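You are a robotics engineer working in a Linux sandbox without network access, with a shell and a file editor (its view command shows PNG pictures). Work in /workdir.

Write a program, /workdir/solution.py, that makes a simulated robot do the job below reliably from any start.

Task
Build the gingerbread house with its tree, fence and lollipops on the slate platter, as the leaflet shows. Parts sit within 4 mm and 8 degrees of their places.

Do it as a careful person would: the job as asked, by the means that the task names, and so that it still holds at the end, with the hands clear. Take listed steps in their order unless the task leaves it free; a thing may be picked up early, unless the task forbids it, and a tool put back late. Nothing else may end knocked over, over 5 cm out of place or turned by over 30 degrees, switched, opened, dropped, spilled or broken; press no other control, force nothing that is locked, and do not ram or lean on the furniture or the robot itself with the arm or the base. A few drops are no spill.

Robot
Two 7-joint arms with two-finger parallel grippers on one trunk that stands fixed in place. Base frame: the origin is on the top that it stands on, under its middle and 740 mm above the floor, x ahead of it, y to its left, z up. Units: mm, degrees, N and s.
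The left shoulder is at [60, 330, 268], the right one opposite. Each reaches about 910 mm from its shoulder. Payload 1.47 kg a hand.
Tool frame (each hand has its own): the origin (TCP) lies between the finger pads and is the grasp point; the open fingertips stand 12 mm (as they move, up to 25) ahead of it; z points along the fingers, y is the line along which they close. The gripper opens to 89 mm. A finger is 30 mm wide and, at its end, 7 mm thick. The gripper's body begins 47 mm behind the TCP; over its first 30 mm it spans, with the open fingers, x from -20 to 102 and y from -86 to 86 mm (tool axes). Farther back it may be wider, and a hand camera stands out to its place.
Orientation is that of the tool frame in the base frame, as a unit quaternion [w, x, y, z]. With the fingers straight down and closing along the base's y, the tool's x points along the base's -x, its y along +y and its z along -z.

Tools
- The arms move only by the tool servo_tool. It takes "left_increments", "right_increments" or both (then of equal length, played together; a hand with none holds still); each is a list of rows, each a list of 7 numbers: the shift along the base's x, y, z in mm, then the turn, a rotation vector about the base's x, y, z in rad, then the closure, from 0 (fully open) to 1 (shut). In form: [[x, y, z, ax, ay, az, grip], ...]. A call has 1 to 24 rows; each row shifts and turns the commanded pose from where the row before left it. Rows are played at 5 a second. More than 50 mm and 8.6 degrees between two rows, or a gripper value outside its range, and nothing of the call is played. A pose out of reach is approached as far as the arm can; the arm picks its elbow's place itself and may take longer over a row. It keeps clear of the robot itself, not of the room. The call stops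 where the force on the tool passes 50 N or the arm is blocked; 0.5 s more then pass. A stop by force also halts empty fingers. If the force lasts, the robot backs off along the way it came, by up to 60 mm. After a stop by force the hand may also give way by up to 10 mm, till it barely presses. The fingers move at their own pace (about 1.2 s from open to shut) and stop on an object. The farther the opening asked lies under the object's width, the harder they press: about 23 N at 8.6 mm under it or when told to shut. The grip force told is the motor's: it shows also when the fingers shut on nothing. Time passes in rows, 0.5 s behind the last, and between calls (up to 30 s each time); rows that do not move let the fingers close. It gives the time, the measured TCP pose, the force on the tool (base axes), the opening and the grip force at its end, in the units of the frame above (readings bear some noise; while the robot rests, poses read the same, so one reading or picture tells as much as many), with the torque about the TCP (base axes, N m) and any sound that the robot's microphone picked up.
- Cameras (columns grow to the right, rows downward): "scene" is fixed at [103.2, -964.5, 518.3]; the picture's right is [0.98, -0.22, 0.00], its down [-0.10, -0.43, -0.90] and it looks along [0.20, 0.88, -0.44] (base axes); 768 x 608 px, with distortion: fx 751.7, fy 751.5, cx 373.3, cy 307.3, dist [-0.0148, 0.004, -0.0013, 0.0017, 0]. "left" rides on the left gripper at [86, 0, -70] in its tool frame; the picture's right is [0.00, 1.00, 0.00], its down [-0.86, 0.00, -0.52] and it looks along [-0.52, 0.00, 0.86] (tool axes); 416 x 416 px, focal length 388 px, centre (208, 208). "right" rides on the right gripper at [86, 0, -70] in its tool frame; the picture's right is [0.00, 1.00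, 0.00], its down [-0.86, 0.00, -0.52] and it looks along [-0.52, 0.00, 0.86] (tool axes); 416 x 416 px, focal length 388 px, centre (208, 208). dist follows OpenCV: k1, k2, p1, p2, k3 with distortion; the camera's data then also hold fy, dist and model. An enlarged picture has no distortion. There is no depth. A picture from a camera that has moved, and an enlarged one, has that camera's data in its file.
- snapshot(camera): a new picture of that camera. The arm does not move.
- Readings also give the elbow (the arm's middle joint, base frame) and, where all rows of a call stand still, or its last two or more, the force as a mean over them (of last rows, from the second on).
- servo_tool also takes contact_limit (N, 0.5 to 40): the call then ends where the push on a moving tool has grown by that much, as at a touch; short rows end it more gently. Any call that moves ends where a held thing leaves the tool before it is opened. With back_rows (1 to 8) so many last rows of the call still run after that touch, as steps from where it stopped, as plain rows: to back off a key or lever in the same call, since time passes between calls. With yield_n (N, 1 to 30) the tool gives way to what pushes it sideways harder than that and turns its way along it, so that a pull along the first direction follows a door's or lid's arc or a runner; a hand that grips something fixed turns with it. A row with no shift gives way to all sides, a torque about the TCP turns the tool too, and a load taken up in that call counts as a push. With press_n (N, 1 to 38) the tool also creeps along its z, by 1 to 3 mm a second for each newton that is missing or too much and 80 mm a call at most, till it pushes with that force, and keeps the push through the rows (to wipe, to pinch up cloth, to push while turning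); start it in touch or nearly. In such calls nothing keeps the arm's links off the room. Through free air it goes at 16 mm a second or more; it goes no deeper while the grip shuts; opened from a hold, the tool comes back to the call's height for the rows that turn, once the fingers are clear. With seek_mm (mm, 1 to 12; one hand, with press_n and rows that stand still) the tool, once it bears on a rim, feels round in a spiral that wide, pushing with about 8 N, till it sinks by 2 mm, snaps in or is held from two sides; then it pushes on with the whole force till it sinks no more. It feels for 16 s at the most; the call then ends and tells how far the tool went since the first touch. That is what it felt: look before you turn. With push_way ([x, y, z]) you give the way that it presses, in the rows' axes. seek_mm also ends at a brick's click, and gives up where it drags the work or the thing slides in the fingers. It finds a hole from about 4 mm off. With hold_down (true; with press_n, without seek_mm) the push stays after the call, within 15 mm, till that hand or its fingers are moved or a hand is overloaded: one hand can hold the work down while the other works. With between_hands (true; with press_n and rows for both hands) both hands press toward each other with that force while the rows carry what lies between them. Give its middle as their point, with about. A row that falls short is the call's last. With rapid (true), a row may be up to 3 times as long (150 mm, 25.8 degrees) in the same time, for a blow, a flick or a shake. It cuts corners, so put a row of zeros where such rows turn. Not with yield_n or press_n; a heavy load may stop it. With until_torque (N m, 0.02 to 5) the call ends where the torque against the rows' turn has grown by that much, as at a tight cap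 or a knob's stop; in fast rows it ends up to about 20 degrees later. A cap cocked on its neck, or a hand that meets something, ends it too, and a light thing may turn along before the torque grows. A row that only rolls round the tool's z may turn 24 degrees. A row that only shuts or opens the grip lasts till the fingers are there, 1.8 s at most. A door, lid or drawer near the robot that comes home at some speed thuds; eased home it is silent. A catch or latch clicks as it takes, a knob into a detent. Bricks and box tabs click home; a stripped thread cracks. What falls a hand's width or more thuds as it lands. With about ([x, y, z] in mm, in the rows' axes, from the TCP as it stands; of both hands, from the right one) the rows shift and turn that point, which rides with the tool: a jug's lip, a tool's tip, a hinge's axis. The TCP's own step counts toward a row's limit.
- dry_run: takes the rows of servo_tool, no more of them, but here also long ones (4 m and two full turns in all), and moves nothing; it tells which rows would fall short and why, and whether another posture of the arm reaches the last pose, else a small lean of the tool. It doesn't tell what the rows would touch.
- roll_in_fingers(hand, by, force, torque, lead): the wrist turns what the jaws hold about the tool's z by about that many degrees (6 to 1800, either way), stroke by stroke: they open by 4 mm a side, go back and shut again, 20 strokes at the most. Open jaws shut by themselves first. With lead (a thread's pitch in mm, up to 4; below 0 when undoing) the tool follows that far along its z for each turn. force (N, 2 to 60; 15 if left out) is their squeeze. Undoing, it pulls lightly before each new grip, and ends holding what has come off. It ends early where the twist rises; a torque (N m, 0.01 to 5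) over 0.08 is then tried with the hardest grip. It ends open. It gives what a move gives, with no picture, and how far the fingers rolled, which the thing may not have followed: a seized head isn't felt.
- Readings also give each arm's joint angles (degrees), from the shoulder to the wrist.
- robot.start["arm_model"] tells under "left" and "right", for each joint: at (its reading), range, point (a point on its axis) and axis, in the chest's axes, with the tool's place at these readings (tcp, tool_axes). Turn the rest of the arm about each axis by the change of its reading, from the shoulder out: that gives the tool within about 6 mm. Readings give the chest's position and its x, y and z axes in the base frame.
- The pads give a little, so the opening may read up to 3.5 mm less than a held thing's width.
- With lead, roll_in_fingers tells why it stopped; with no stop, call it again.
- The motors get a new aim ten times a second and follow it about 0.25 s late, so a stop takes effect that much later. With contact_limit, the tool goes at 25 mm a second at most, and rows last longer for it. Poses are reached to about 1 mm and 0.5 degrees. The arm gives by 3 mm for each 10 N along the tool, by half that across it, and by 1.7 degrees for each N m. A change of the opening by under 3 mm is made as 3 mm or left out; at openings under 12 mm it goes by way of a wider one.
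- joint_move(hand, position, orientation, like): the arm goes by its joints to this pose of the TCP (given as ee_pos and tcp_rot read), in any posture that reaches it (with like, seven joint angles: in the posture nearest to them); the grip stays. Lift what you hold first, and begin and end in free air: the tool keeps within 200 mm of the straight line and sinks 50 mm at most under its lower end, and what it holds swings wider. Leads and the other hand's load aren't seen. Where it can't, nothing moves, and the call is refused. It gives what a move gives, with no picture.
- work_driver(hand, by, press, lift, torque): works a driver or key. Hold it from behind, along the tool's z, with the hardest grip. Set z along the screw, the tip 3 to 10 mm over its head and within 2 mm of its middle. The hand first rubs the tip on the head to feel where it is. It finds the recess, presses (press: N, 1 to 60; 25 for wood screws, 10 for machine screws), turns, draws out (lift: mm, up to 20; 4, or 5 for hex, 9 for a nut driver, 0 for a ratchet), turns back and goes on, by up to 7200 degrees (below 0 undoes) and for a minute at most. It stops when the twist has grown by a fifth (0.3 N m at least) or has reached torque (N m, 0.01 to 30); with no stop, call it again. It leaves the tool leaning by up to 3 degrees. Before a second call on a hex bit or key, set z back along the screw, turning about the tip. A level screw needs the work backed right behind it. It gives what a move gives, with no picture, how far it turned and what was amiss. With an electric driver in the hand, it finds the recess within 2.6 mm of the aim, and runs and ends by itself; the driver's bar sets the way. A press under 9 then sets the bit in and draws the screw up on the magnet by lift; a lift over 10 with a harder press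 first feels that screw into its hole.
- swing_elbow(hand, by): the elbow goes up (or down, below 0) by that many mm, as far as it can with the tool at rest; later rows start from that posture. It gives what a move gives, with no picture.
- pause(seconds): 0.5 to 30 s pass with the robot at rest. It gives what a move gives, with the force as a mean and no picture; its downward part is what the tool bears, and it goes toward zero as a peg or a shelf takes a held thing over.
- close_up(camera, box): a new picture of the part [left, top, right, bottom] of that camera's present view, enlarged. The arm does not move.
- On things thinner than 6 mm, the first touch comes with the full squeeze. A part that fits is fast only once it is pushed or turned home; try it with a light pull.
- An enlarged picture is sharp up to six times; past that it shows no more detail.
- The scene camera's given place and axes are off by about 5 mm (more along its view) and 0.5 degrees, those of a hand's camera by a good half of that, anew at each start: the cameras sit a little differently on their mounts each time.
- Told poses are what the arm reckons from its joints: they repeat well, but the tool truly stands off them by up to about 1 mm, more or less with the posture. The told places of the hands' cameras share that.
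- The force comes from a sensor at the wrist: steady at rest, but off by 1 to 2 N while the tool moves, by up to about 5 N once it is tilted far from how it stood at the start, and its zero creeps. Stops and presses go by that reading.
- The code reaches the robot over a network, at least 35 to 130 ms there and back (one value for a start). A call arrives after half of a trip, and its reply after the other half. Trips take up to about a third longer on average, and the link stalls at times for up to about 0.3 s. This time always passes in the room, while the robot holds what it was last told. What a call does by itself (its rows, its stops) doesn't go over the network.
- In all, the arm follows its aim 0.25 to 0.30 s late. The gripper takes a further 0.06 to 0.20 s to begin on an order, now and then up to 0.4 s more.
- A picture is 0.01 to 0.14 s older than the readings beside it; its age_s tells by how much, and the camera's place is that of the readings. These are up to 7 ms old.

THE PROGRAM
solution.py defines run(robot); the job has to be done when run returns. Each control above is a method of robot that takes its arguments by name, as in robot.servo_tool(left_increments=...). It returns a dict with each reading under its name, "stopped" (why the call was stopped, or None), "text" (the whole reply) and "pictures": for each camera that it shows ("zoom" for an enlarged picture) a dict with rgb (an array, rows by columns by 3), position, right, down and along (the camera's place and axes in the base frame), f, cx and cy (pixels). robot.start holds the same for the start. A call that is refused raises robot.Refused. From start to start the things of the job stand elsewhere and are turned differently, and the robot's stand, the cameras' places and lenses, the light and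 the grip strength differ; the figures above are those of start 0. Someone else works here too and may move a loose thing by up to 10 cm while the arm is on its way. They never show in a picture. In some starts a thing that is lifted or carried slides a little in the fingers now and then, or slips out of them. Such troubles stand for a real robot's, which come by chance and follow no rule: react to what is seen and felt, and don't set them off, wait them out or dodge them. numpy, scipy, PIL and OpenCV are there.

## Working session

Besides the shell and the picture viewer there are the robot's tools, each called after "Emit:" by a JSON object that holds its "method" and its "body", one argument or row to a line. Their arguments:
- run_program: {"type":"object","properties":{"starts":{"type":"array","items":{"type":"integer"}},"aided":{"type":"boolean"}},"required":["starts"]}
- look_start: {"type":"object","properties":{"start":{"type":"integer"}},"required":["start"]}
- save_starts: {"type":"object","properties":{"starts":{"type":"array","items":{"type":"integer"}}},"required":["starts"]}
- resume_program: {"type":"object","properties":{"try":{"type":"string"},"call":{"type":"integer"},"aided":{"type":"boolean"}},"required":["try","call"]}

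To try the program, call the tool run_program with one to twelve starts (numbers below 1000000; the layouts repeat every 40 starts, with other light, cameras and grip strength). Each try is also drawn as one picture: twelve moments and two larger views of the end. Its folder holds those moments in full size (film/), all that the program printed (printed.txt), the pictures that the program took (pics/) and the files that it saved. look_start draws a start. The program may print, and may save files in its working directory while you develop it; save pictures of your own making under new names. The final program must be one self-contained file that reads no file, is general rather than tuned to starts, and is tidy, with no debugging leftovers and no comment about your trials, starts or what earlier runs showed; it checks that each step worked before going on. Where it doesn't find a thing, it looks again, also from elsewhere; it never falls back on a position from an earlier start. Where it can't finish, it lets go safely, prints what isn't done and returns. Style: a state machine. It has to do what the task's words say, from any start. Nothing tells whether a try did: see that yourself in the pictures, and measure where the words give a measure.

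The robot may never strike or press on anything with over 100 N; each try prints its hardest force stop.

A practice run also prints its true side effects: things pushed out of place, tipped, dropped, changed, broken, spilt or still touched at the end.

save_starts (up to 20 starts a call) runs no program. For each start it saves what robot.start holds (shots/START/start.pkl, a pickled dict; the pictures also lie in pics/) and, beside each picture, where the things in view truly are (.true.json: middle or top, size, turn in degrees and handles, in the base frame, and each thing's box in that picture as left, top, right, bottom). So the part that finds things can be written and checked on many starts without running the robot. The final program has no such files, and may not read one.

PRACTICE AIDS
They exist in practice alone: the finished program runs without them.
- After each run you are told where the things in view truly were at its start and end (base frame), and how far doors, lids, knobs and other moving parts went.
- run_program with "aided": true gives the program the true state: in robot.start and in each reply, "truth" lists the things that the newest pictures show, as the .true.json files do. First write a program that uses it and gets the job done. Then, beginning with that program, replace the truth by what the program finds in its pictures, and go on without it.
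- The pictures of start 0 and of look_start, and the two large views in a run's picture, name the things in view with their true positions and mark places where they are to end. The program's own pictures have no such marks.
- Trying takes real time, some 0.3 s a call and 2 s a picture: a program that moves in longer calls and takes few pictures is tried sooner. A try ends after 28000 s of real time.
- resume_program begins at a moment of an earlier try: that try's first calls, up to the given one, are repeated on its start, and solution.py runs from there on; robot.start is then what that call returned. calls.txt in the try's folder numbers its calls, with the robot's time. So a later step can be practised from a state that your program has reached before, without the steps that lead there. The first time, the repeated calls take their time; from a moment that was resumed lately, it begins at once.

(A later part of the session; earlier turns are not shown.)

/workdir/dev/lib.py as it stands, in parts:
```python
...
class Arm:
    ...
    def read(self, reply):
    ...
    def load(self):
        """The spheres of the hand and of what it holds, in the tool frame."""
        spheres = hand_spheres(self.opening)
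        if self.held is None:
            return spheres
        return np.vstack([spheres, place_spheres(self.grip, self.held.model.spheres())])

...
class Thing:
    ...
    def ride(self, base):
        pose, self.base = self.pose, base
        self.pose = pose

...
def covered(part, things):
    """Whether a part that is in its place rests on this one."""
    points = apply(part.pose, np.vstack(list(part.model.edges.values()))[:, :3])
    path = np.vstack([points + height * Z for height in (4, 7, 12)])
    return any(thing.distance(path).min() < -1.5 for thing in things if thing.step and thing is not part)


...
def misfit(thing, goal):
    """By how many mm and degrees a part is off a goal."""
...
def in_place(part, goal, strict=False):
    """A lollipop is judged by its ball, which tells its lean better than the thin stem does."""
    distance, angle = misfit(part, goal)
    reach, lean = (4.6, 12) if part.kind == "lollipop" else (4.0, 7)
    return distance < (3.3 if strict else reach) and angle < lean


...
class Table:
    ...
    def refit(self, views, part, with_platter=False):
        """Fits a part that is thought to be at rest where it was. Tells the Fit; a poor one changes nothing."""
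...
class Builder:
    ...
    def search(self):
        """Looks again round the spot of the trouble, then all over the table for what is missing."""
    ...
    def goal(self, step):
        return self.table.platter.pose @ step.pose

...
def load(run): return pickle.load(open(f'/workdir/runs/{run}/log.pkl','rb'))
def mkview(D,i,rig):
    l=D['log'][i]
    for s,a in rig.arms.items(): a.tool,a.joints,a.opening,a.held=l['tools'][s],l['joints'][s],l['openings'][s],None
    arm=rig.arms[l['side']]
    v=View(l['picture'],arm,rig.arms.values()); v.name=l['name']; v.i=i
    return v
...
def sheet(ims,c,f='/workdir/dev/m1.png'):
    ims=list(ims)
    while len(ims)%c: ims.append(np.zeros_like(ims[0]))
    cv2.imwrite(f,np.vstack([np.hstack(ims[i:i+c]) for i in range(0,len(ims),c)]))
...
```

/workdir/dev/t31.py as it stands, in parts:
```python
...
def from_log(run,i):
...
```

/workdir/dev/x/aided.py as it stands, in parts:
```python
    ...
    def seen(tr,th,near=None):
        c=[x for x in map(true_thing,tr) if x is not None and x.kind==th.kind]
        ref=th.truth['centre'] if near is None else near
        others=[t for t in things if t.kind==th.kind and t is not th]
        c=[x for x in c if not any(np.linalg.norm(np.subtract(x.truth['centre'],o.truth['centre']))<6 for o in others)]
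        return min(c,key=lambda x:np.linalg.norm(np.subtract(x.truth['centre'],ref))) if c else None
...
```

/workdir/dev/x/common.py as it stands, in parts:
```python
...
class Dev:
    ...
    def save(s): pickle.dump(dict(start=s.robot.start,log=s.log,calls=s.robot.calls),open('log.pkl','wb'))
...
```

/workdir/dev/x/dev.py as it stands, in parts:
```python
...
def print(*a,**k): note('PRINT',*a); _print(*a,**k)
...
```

View /workdir/dev/m1.png

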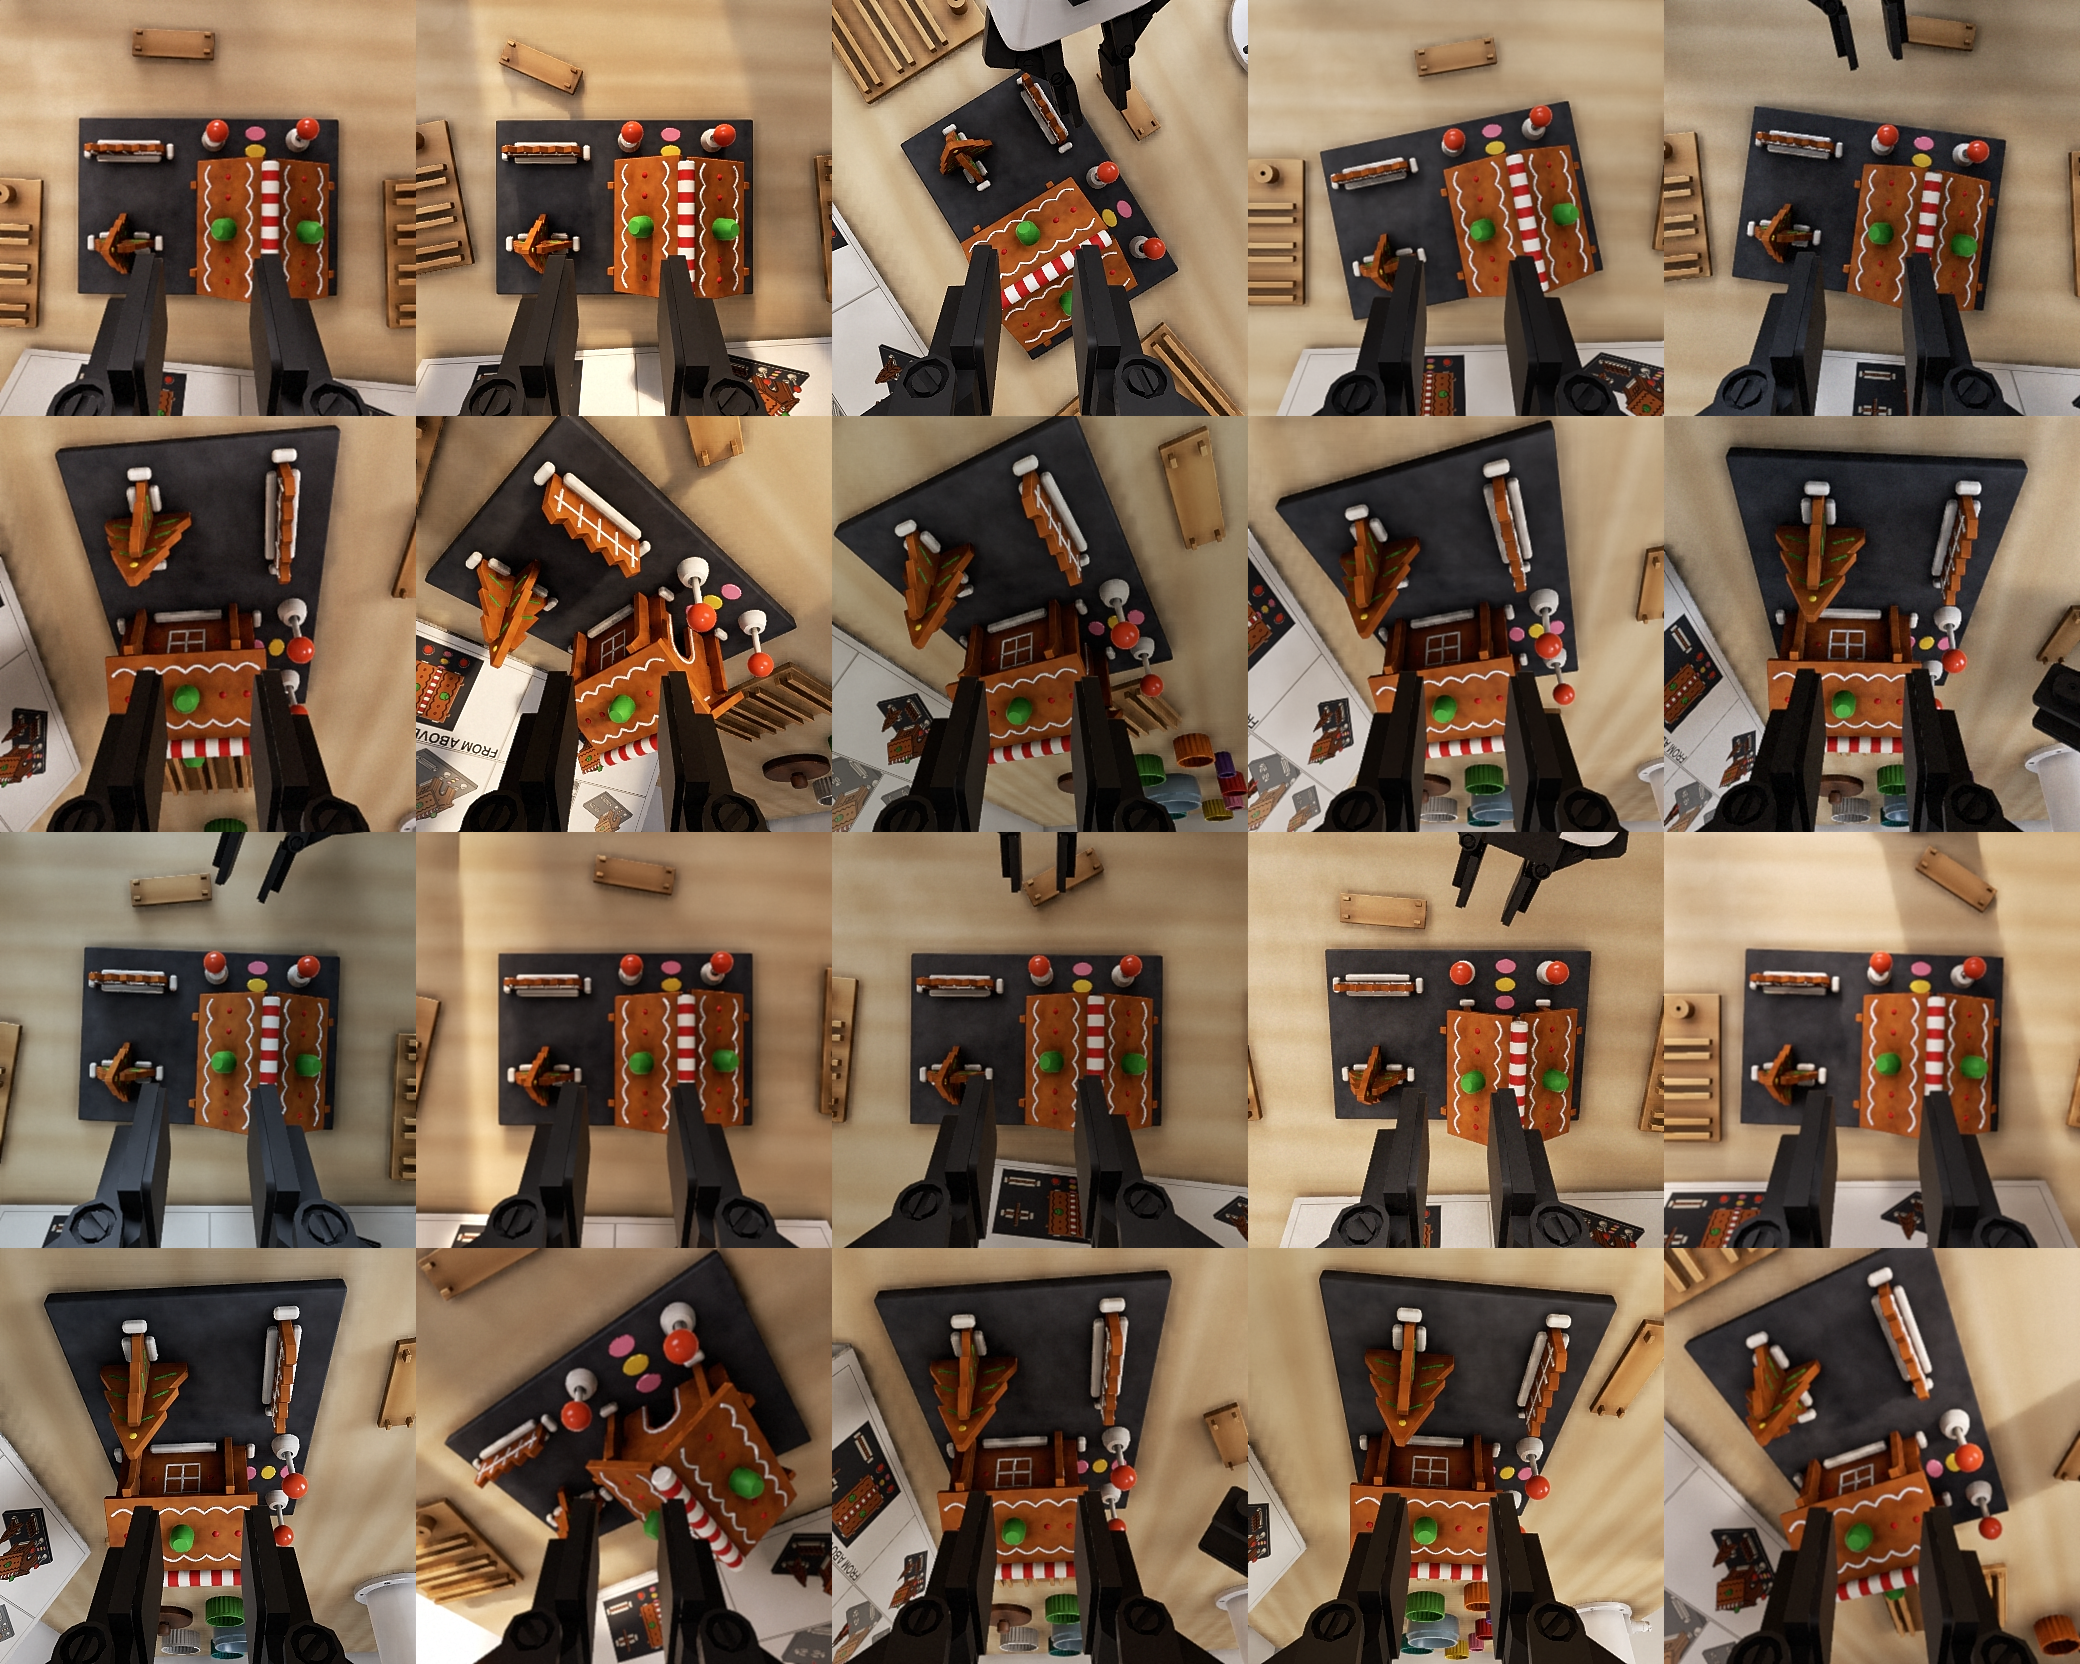

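```bash
cd /workdir; for s in 36 39 35; do echo == $s; ls runs/054_start$s; head -c 600 runs/054_start$s/calls.txt | head -3; done; python3 - <<'E'
import re
for s,(a,b) in {36:(60,200),39:(500,745)}.items():
    print('=====',s)
    L=open(f'/workdir/runs/054_start{s}/calls.txt').read().splitlines()
    print(len(L))
    for l in L[a:b]:
        if re.search('stop|left the|Stop',l): print(l[:220])
E
ls runs/054_start36/pics | sort -n | tr '\n' ' '
```

```text
== 36
calls.txt
film
film.png
pics
printed.txt
solution.py
1 4.1 s joint_move
2 5.6 s joint_move
3 7.0 s pause
== 39
calls.txt
film
film.png
pics
printed.txt
solution.py
1 3.2 s joint_move
2 4.7 s joint_move
3 6.0 s pause
== 35
calls.txt
film
film.png
pics
printed.txt
solution.py
1 4.3 s joint_move
2 5.9 s joint_move
3 7.2 s pause
===== 36
609
===== 39
745
000_left.json 000_left.png 000_right.json 000_right.png 000_scene.json 000_scene.png 005_left.json 005_left.png 008_left.json 008_left.png 013_right.json 013_right.png 017_right.json 017_right.png 021_right.json 021_right.png 024_right.json 024_right.png 030_left.json 030_left.png 034_left.json 034_left.png 039_right.json 039_right.png 043_right.json 043_right.png 050_right.json 050_right.png 054_right.json 054_right.png 058_right.json 058_right.png 063_right.json 063_right.png 069_left.json 069_left.png 080_left.json 080_left.png 083_zoom.json 083_zoom.png 086_left.json 086_left.png 089_zoom.json 089_zoom.png 092_left.json 092_left.png 094_zoom.json 094_zoom.png 099_left.json 099_left.png 101_zoom.json 101_zoom.png 107_left.json 107_left.png 119_left.json 119_left.png 123_left.json 123_left.png 126_left.json 126_left.png 129_left.json 129_left.png 134_left.json 134_left.png 138_right.json 138_right.png 142_right.json 142_right.png 145_right.json 145_right.png 148_right.json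 148_right.png 154_left.json 154_left.png 165_left.json 165_left.png 169_zoom.json 169_zoom.png 172_left.json 172_left.png 174_zoom.json 174_zoom.png 177_left.json 177_left.png 179_zoom.json 179_zoom.png 184_left.json 184_left.png 186_zoom.json 186_zoom.png 191_left.json 191_left.png 201_left.json 201_left.png 208_zoom.json 208_zoom.png 211_left.json 211_left.png 213_zoom.json 213_zoom.png 219_left.json 219_left.png 221_zoom.json 221_zoom.png 225_left.json 225_left.png 227_zoom.json 227_zoom.png 234_left.json 234_left.png 244_left.json 244_left.png 247_zoom.json 247_zoom.png 250_left.json 250_left.png 252_zoom.json 252_zoom.png 258_left.json 258_left.png 260_zoom.json 260_zoom.png 264_left.json 264_left.png 266_zoom.json 266_zoom.png 273_right.json 273_right.png 282_right.json 282_right.png 289_zoom.json 289_zoom.png 292_right.json 292_right.png 294_zoom.json 294_zoom.png 297_right.json 297_right.png 299_zoom.json 299_zoom.png 304_right.json 304_right.png 306_zoom.json 306_zoom.png 313_left.json 313_left.png 323_left.json 323_left.png 328_zoom.json 328_zoom.png 331_left.json 331_left.png 333_zoom.json 333_zoom.png 337_left.json 337_left.png 339_zoom.json 339_zoom.png 343_left.json 343_left.png 345_zoom.json 345_zoom.png 353_left.json 353_left.png 363_left.json 363_left.png 366_zoom.json 366_zoom.png 369_left.json 369_left.png 371_zoom.json 371_zoom.png 374_left.json 374_left.png 376_zoom.json 376_zoom.png 380_left.json 380_left.png 383_zoom.json 383_zoom.png 388_right.json 388_right.png 396_right.json 396_right.png 400_zoom.json 400_zoom.png 403_right.json 403_right.png 405_zoom.json 405_zoom.png 409_right.json 409_right.png 411_zoom.json 411_zoom.png 415_right.json 415_right.png 417_zoom.json 417_zoom.png 424_right.json 424_right.png 434_right.json 434_right.png 437_zoom.json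 437_zoom.png 440_right.json 440_right.png 442_zoom.json 442_zoom.png 447_right.json 447_right.png 449_zoom.json 449_zoom.png 453_right.json 453_right.png 455_zoom.json 455_zoom.png 461_right.json 461_right.png 469_right.json 469_right.png 472_zoom.json 472_zoom.png 475_right.json 475_right.png 477_zoom.json 477_zoom.png 480_right.json 480_right.png 482_zoom.json 482_zoom.png 486_right.json 486_right.png 489_zoom.json 489_zoom.png 494_right.json 494_right.png 514_right.json 514_right.png 524_right.json 524_right.png 527_zoom.json 527_zoom.png 530_zoom.json 530_zoom.png 533_right.json 533_right.png 535_zoom.json 535_zoom.png 539_zoom.json 539_zoom.png 542_right.json 542_right.png 544_zoom.json 544_zoom.png 552_right.json 552_right.png 554_zoom.json 554_zoom.png 563_right.json 563_right.png 582_right.json 582_right.png 591_right.json 591_right.png 595_zoom.json 595_zoom.png 598_zoom.json 598_zoom.png 601_right.json 601_right.png 603_zoom.json 603_zoom.png 606_right.json 606_right.png 608_zoom.json 608_zoom.png 615_right.json 615_right.png 617_zoom.json 617_zoom.png 629_right.json 629_right.png 631_zoom.json 631_zoom.png 642_right.json 642_right.png 644_zoom.json 644_zoom.png 648_right.json 648_right.png 651_right.json 651_right.png 654_left.json 654_left.png 657_right.json 657_right.png 
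```

```bash
cd /workdir; cat > dev/sheet.py <<'E'
# sheet.py RUN first last [cols] [size]: the program's pictures with numbers in that range -> dev/m1.png
import sys,glob
from PIL import Image,ImageDraw
run,a,b=sys.argv[1],int(sys.argv[2]),int(sys.argv[3]); cols=int(sys.argv[4]) if len(sys.argv)>4 else 5; S=int(sys.argv[5]) if len(sys.argv)>5 else 340
num=lambda f:int(f.split('/')[-1].split('_')[0])
fs=[f for f in sorted(glob.glob(f'/workdir/runs/{run}/pics/*.png'),key=num) if a<=num(f)<=b]
W=Image.new('RGB',(S*cols,S*((len(fs)+cols-1)//cols))); d=ImageDraw.Draw(W)
for i,f in enumerate(fs):
    W.paste(Image.open(f).resize((S,S)),(S*(i%cols),S*(i//cols))); d.text((S*(i%cols)+3,S*(i//cols)+3),f.split('/')[-1],fill=(0,255,255))
W.save('/workdir/dev/m1.png'); print(len(fs))
E
python3 dev/sheet.py 054_start36 99 191 6 320
```

```text
22
```

View /workdir/dev/m1.png

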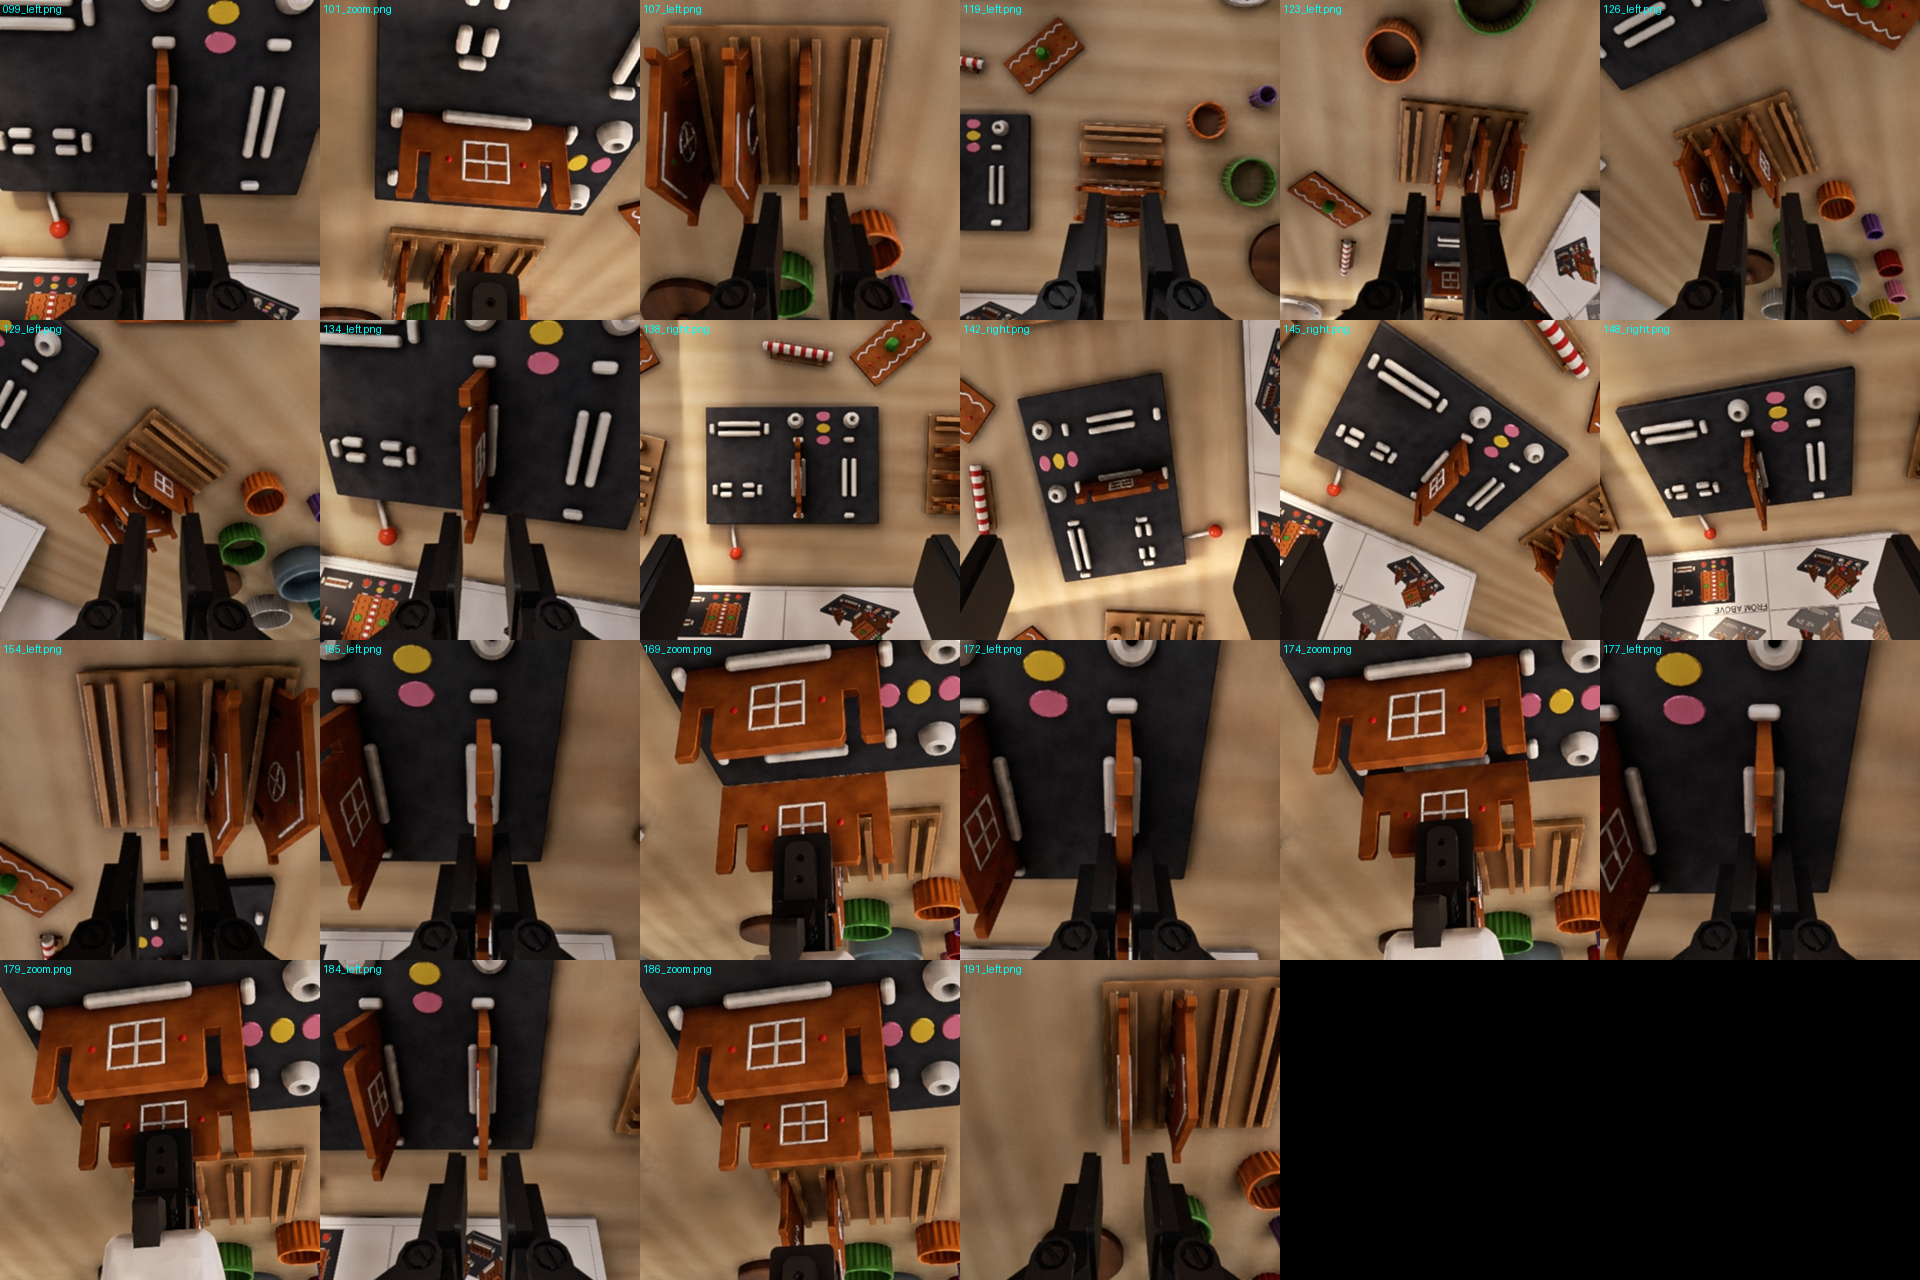

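```bash
cd /workdir; ls runs/054_start39/pics | grep png | sort -n | tail -75 | tr '\n' ' '; python3 dev/sheet.py 054_start39 590 712 7 280
```

```text
490_right.png 492_zoom.png 496_right.png 498_zoom.png 504_right.png 506_zoom.png 513_right.png 530_right.png 542_right.png 546_zoom.png 549_zoom.png 553_zoom.png 556_right.png 558_zoom.png 562_zoom.png 565_zoom.png 572_left.png 575_left.png 578_left.png 584_right.png 589_zoom.png 592_zoom.png 595_right.png 597_zoom.png 600_right.png 602_zoom.png 605_right.png 607_zoom.png 610_right.png 612_zoom.png 615_right.png 617_zoom.png 620_right.png 622_zoom.png 630_left.png 633_left.png 636_left.png 655_right.png 665_right.png 669_zoom.png 672_right.png 674_zoom.png 677_right.png 679_zoom.png 682_right.png 684_zoom.png 689_right.png 691_zoom.png 698_right.png 703_right.png 706_right.png 709_right.png 714_right.png 719_right.png 729_right.png 733_zoom.png 736_zoom.png 739_right.png 741_zoom.png 744_right.png 746_zoom.png 749_right.png 751_zoom.png 755_right.png 757_zoom.png 760_right.png 762_zoom.png 769_right.png 771_zoom.png 782_right.png 784_zoom.png 787_right.png 790_left.png 793_right.png 796_right.png 31
```

View /workdir/dev/m1.png

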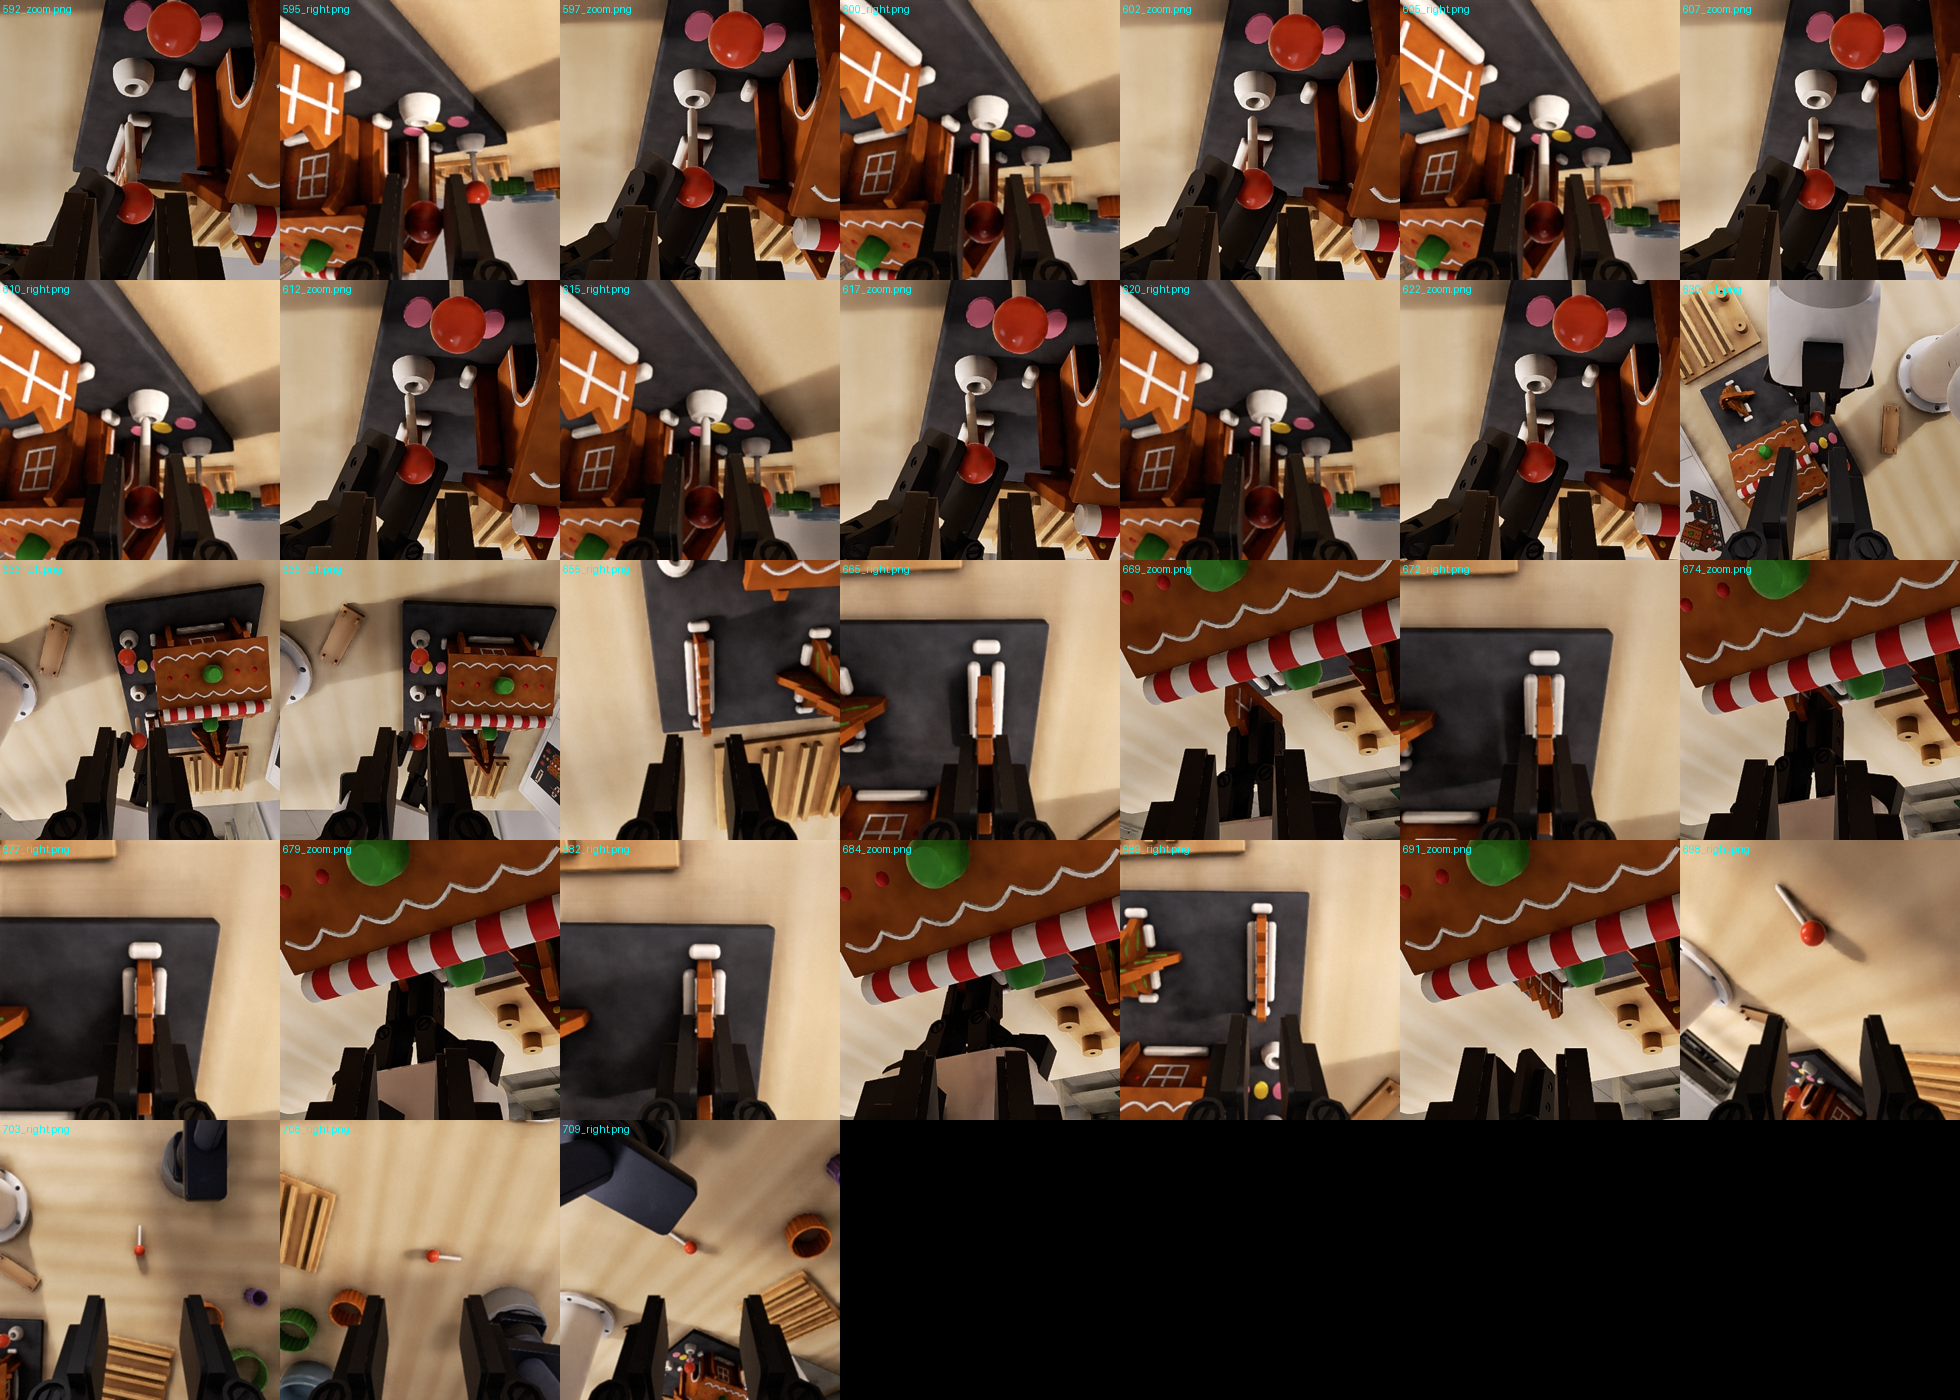

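```bash
cd /workdir; cat dev/x/dev.py | head -120; python3 - <<'E'
import glob,re
rows=[]
for f in sorted(glob.glob('runs/04[3-9]*/notes.txt')+glob.glob('runs/05[0-3]*/notes.txt')):
    for l in open(f):
        m=re.search(r'fit#(\d+) (\[[\d, ]*\]) (.*?) +m([\d.]+)/(\d+) .*misfit ([\d.]+) ([\d.]+)',l)
        if m: rows.append((f.split('/')[1],int(m[1]),len(eval(m[2])),m[3],float(m[4]),int(m[5]),float(m[6]),float(m[7])))
print(len(rows))
for r in rows:
    lim=(4.6,12) if r[3].startswith('lolli') else (4,7)
    if r[4]>=0.5 and r[5]>=40 and (r[6]>lim[0] or r[7]>lim[1]): print(r)
E
```

```text
import pickle, time, sys
class Rec:
    def __init__(s,robot): s._r=robot; s.start=robot.start; s.Refused=robot.Refused; s.calls=[]; s.last=None; s.time=0
    def __getattr__(s,n):
        f=getattr(s._r,n)
        def g(**a):
            try: r=f(**a)
            except s.Refused as e: s.calls.append((n,a,str(e))); note('REFUSED',n,str(e)[:150]); raise
            s.calls.append((n,a,{k:v for k,v in r.items() if k not in('pictures','truth')})); s.last=r; s.time=r.get('time',s.time)
            if r.get('stopped') and 'contact_limit' not in a: note('STOPPED',n,r['stopped'][:150])
            return r
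        return g
LOG=[]; FITS=[]; NOTES=[]; B=None
def note(*a): NOTES.append('%4d %4.0f '%(len(B.rig.robot.calls),B.rig.robot.time)+' '.join(str(x) for x in a))
_print=print
def print(*a,**k): note('PRINT',*a); _print(*a,**k)
np.set_printoptions(precision=1,suppress=True,linewidth=200)
def clutter_points(T):
    if not T.clutter: return None
    f=T.clutter[0].model.solids[0].footprint
    return np.insert(f.low+f.cell*np.argwhere(f.field<0)[:,::-1],2,0,axis=1)
def clutter_from(pts):
    if pts is None: return []
    m=np.zeros((123,67),np.uint8); c=np.round((pts[:,:2]-(90,-640))/8).astype(int); m[c[:,1],c[:,0]]=1
    _,pa=cv2.connectedComponents(m); m[np.bincount(pa.ravel())[pa]>500]=0
    return [Thing('clutter',np.eye(4),model=Model(Clutter(Footprint(m,np.array([90,-640]),8))))]
_picture=Table.picture
def picture(s,arm,*a,**k):
    v=_picture(s,arm,*a,**k); r=s.rig.robot.last; A=s.rig.arms
    v.i=len(LOG)
    LOG.append(dict(name=B.state+' '+(B.step.name if B.step else ''),side=arm.side,picture=next(iter(r['pictures'].values())),truth=r.get('truth'),call=len(s.rig.robot.calls),
        tools={k:a.tool for k,a in A.items()},joints={k:a.joints for k,a in A.items()},openings={k:a.opening for k,a in A.items()},corr={k:a.correction for k,a in A.items()},cast={k:a.cast for k,a in A.items()},
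        clutter=clutter_points(s),things=[(t.kind,t.pose.copy(),t.step and t.step.name) for t in s.things],held={k:(None if a.held is None else s.things.index(a.held),a.grip) for k,a in A.items()}))
    return v
Table.picture=picture
_fit=Fit.__init__
def fit_init(s,views,doubts,things,*a,**k):
    before=[t.pose for t in doubts]; _fit(s,views,doubts,things,*a,**k)
    fn=sys._getframe(1).f_code.co_name
    if fn in('settle','best_fit','find_fallen'): s.before=before; return
    logfit(s,before)
def logfit(s,before,tag=''):
    views,doubts=s.views,s.doubts
    FITS.append(dict(state=B.state,views=[v.i for v in views],poses=[v.pose for v in views],things=[(t.kind,t.pose.copy()) for t in s.things],n=len(doubts),before=before,match=list(s.match.values())))
    out=[]
    for t,b in zip(doubts,before):
        ax=doubts[t].axes
        out.append('%s m%.2f/%d %s %s'%(t.kind[:7],s.match[t],s.seen[t],(t.middle-Thing(t.kind,b).middle)@ax,np.degrees(rotation_vector(b,t.pose))@ax) if t.kind!='platter' else 'P m%.2f/%d %s'%(s.match[t],s.seen[t],(t.pose-b)[:2,3]))
    note('   fit#%d'%(len(FITS)-1),[v.i for v in views][-4:],' | '.join(out),tag)
Fit.__init__=fit_init
_bf=best_fit
def best_fit(views,doubts,things,part,guesses):
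    before=[t.pose for t in doubts]; f=_bf(views,doubts,things,part,guesses)
    if B.state not in('search','inspect','survey') or f.seen[part]>40 and (f.match[part]<0.5 or B.state=='inspect'): logfit(f,before,'misfit %.1f %.1f'%misfit(part,B.goal(part.step)) if part.step else '')
    return f
_as=aim_stem
def aim_stem(views,l,ways,things,*a):
    b=l.pose[:3,2].copy(); r=_as(views,l,ways,things,*a)
    if len(ways)==1911: note('   stem margin %.1f turned %.1f'%(r,angle_between(b,l.pose[:3,2])))
    return r
_ff=find_fallen
def find_fallen(views,kind,known,region):
    t0=time.process_time(); m,p=_ff(views,kind,known,region)
    FITS.append(dict(state='fallen',kind=kind,region=region,views=[v.i for v in views],poses=[v.pose for v in views],things=[(t.kind,t.pose.copy()) for t in ([p] if p else [])+known],n=int(p is not None)))
    note('   fallen#%d'%(len(FITS)-1),kind,p and (p.middle,p.pose[:3,1],p.pose[:3,2]),'m%.2f cpu %.0f'%(m,time.process_time()-t0)); return m,p
def wrap(name):
    f=getattr(Builder,name)
    def g(s):
        s.state=name; t0=time.process_time(); plan=s.plan
        if name in('approach',): note('==',s.step.name,s.plan.arm.side,'cost %.1f'%s.plan.cost,'width %.0f'%s.plan.grasp.width,'HANDOVER' if s.plan.then else '' if s.plan.landing.ghost.base else 'RELAY')
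        try: return f(s)
        except Trouble: raise
        except Exception:
            import traceback; note('BUG',traceback.format_exc()); _print('BUG'); raise
        finally:
            x=''
            if s.plan and name in('pick','hand_over','insert'): a=s.plan.arm; x='open %.1f squeeze %.1f'%(a.opening,a.squeeze)
            if plan and name in('insert','check'): x+=' misfit %.1f %.1f'%misfit(plan.part,plan.landing.ghost.pose)
            if plan and name=='check' and plan.part.kind=='lollipop': x+=' TRUE tilt %s'%[t['tilt'] for t in LOG[-1]['truth'] or [] if 'lolli' in t['name']]
            dt=time.process_time()-t0
            if x or dt>8: note(name,x,'cpu %.0f'%dt)
    g.__name__=name
    setattr(Builder,name,g)
for n in [n for n,f in vars(Builder).items() if callable(f) and f.__code__.co_argcount==1 and n not in('run','measure','undone','review','plan_step','candidates','blocker','in_the_way')]: wrap(n)
_carry=Rig.carry; _move=Rig.move; DROPS=globals().get('DROPS',{})
def carry(s,arm,posture,things):
    t0=time.process_time(); s.route=None; s.carrying=True
    try: _carry(s,arm,posture,things)
    finally: s.carrying=False
    if s.route is None: note('   HIGH CARRY')
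def move(s,arm,tools,*a,**k):
    if getattr(s,'carrying',0):
        s.route=tools; sp=arm.held.model.spheres()
        f=[lowest(place_spheres(t@arm.grip,sp)) for t in tools]
        share=DROPS.pop(B.step.name,None)
        if share is not None:
            n=int(share*len(tools))+1; _move(s,arm,tools[:n],*a,**k); note('   INJECTED DROP at',arm.held.middle,'fall %.0f'%f[n-1]); s.jaws(arm,arm.opening+10)
        _move(s,arm,tools,*a,**k)
        note('   low carry n %d fall mean %.0f max %.0f astray %.0f'%(len(tools),np.mean(f),max(f),arm.astray(B.plan.place_posture)))
    else: _move(s,arm,tools,*a,**k)
Rig.carry=carry; Rig.move=move
def restore_builder(B,l):
    T=B.table; T.things=[Thing(k,p) for k,p,s in l['things']]; T.unseen=[]
    T.clutter=clutter_from(l.get('clutter'))
    for t,(k,p,s) in zip(T.things,l['things']):
        t.step=next((x for x in STEPS if x.name==s),None)
        if t.step: t.ride(T.platter)
        elif k in KIT:
            for rk in PACKING:
                if k in PACKING[rk] and T.of(rk) and np.linalg.norm((p-T.of(rk)[0].pose)[:2,3])<65 and p[2,2]>0.9 and abs(p[2,3]-8)<2: t.ride(T.of(rk)[0])
    for s,a in B.rig.arms.items():
        a.correction,a.calibrated=l['corr'][s],True; a.cast=l['cast'][s] if 'cast' in l else old_cast(B,s); a.closure=1-a.opening/89
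        if l['held'][s][0] is not None:
            a.held,a.grip=T.things[l['held'][s][0]],l['held'][s][1]; a.held.ride(None); a.held.pose=a.tool@a.grip; a.closure=1-(a.opening-1.3)/89
    for a in B.rig.arms.values(): a.floor=66
    B.step=next((x for x in STEPS if l['name'].endswith(x.name)),None)
def old_cast(B,side):
    vs=[View(l['picture'],B.rig.arms[side],B.rig.arms.values()) for l in B.D['log'][:6] if l['side']==side]
    return colour_cast(vs)
def truth(name):
383
('047_start27', 143, 4, 'lollipo', 0.89, 201, 6.0, 9.1)
('050_start96', 92, 4, 'candy s', 0.79, 478, 5.0, 2.6)
```

```bash
cd /workdir/dev; cat x/viz.py | head -60; cat t50.py; sed -n 120,140p x/dev.py; nproc
```

```text
import pickle,time,glob,sys
np.set_printoptions(precision=2,suppress=True,linewidth=170)
def load(run): return pickle.load(open(f'/workdir/runs/{run}/log.pkl','rb'))
def mkview(D,i,rig):
    l=D['log'][i]
    for s,a in rig.arms.items(): a.tool,a.joints,a.opening,a.held=l['tools'][s],l['joints'][s],l['openings'][s],None
    arm=rig.arms[l['side']]
    v=View(l['picture'],arm,rig.arms.values()); v.name=l['name']; v.i=i
    return v
def mkrig(D):
    class R: start=D['start']
    rig=Rig(R)
    for s,a in rig.arms.items():
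        vs=[View(l['picture'],a,rig.arms.values()) for l in D['log'][:6] if l['side']==s]
        if vs: a.cast=colour_cast(vs)
    return rig
def draw(view,show,things,scale=2,label=''):
    im=cv2.resize(np.clip(view.rgb,0,255).astype(np.uint8)[:,:,::-1],None,fx=scale,fy=scale,interpolation=cv2.INTER_CUBIC)
    for t in show:
        for c in t.model.edges:
            p,n=open_outline(view,t,c,things)
            if not len(p): continue
            o,s,px=edge_offsets(view,c,p,n,1.5)
            for q,oo,ss in zip(view.project(p),o,s):
                col=(0,255,0) if ss>0.2 and abs(oo)<0.5+0.6*px else (0,200,255) if ss>0.2 else (255,0,255)
                cv2.circle(im,tuple(np.round(((q+0.5)*scale-0.5)*16).astype(int)),16,col,-1,cv2.LINE_AA,4)
    cv2.putText(im,label,(3,14),0,0.5,(255,255,0),1)
    return im
def sheet(ims,c,f='/workdir/dev/m1.png'):
    ims=list(ims)
    while len(ims)%c: ims.append(np.zeros_like(ims[0]))
    cv2.imwrite(f,np.vstack([np.hstack(ims[i:i+c]) for i in range(0,len(ims),c)]))
def err(a,b):
    d=inverse(a)@b
    return np.concatenate([d[:3,3],np.degrees(Rotation.from_matrix(d[:3,:3]).as_rotvec())])
def clutter_from(pts):
    if pts is None: return []
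    m=np.zeros((123,67),np.uint8); c=np.round((pts[:,:2]-(90,-640))/8).astype(int); m[c[:,1],c[:,0]]=1
    _,pa=cv2.connectedComponents(m); m[np.bincount(pa.ravel())[pa]>500]=0
    return [Thing('clutter',np.eye(4),model=Model(Clutter(Footprint(m,np.array([90,-640]),8))))]
from t31 import *
np.set_printoptions(precision=2,suppress=True,linewidth=200)
def last_state(run,call):
    D=load(run); return max(i for i,l in enumerate(D['log']) if l['call']<=call)
def state_after(run,call):
    """Builder with the things as known just after the given call (next picture's list)."""
    D=load(run); i=min(i for i,l in enumerate(D['log']) if l['call']>call)
    return from_log(run,i)
def fallen_state(run,fit):
    D=load(run); F=D['fits'][fit]; B,D=from_log(run,F['views'][-1]); T=B.table
    old=T.things; T.things=[Thing(k,p) for k,p in F['things']]
    B.review()
    return B,D,T.things[0]
if __name__=='__main__':
  for run,fit in [('044_start21',114),('044_start21',119),('044_start21',149),('044_start14',16)]:
    B,D,part=fallen_state(run,fit); rig,T=B.rig,B.table; things=T.obstacles(); step=B.step
    print(run,fit,part.kind,part.middle,step.name)
    opts=edge_grasps(part); print(' edge grasps',len(opts))
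    landings=[Landing(step.kind,B.goal(step)@l,step.height,T.platter) for l in likenesses(step.kind)]
    rest=[t for t in things if t is not part]
    for giver in rig.arms.values():
        taker=rig.other(giver)
        picks=[g for g in opts if plan_pick(rig,giver,part,g,things)]
        tk=face_grasps(part,depths=[20])
        fit_=[(t,g) for t in tk for g in picks if hands_gap(g,t)[0]>8 and hands_gap(g,t)[1]>46]
        pl=[t for t in tk if any(plan_place(rig,taker,t,l,rest) for l in landings)]
        print('  giver',giver.side,'picks',len(picks),'taken',len(tk),'fitting',len(fit_),'placeable',len(pl),'both',len([1 for t,g in fit_ if t in pl]))
def truth(name):
    return [t for t in B.rig.robot.last.get('truth') or [] if name in t['name']]
def run(robot):
    global B
    global RESUME
    if 'RESUMES' in globals(): RESUME=RESUMES[min(RESUMES,key=lambda t:abs(t-robot.start['time']))]
    if 'RESUME' in globals():
        D=pickle.load(open('/workdir/runs/%s/log.pkl'%RESUME[0],'rb')); robot.start={**D['start'],**robot.start}
    robot=Rec(robot); B=Builder(robot); B.state=''
    if 'RESUME' in globals(): B.D=D; restore_builder(B,D['log'][RESUME[1]])
    try: experiment(B) if 'experiment' in globals() else B.run()
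    finally:
        open('notes.txt','w').write('\n'.join(NOTES)+'\n')
        pickle.dump(dict(start=robot.start,log=LOG,fits=FITS,calls=robot.calls),open('log.pkl','wb'))
_review=Builder.review
def review(s):
    _review(s); tr=[l for l in LOG[-8:] if l['truth']]
    seen={}
    for l in tr:
        for t in l['truth']:
            if 'centre' in t and any(w in t['name'] for w in ('wall','gable','roof','stick','tree','fence','lolli')) and 'holder' not in t['name'] and 'rest' not in t['name']: seen[(t['name'],tuple(np.round(np.array(t['centre'])/3)))]=t
2
```

```bash
cd /workdir/dev; cat > t80.py <<'E'
# replays the refits of placed parts at each search's first four views; prints seen, match and misfit
from t31 import *
import sys,os
out=[]
for run in sys.argv[1:]:
    if not os.path.exists(f'/workdir/runs/{run}/log.pkl'): continue
    D=load(run); L=D['log']
    groups=[]
    for i,l in enumerate(L):
        if l['name'].startswith('search') and not L[i-1]['name'].startswith('search'):
            groups.append([j for j in range(i,min(i+4,len(L))) if L[j]['name'].startswith('search')])
    for g in groups:
        l=L[g[-1]]
        if not any(s for k,p,s in l['things']): continue
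        B,_=from_log(run,g[-1]); T=B.table
        views=[mkview(D,i,B.rig) for i in g]
        for t in T.things:
            if t.step: t.upset=False; t.ride(T.platter)
        for t in [t for t in T.things if t.step and not covered(t,T.things)]:
            before=t.pose; m0=misfit(t,B.goal(t.step))
            fit=T.refit(views,t); m=misfit(t,B.goal(t.step)); ok=in_place(t,B.goal(t.step)); t.pose=before
            gone=fit.seen[t]>60 and fit.match[t]<0.35
            print(run,g[0],t.step.name.replace(' ','_'),fit.seen[t],'%.2f'%fit.match[t],'%.1f %.1f'%m0,'%.1f %.1f'%m,'GONE' if gone else 'ok' if ok else 'SHIFT',flush=True)
E
R=$(cd ../runs; ls -d 049_* 050_* 051_* 052_* 053_*); A=$(echo "$R" | awk 'NR%2'); Bq=$(echo "$R" | awk 'NR%2==0'); (timeout 560 python3 t80.py $A > t80a.txt 2>&1 &  timeout 560 python3 t80.py $Bq > t80b.txt 2>&1; wait); cat t80a.txt t80b.txt | wc -l; grep -h -v " ok$" t80a.txt t80b.txt
```

```text
290
049_start59 128 forked_tree 353 0.85 0.6 1.5 7.9 17.2 SHIFT
049_start63 50 left_wall 544 0.85 0.4 0.3 7.1 15.7 SHIFT
049_start69 142 fence 264 0.83 0.4 0.5 1.4 7.7 SHIFT
050_start84 112 fence 253 0.77 0.7 0.8 2.3 9.0 SHIFT
051_start142 96 back_gable 78 0.33 0.4 0.9 0.4 0.9 GONE
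052_start99 90 left_roof 66 0.78 0.7 0.4 0.7 7.5 SHIFT
```

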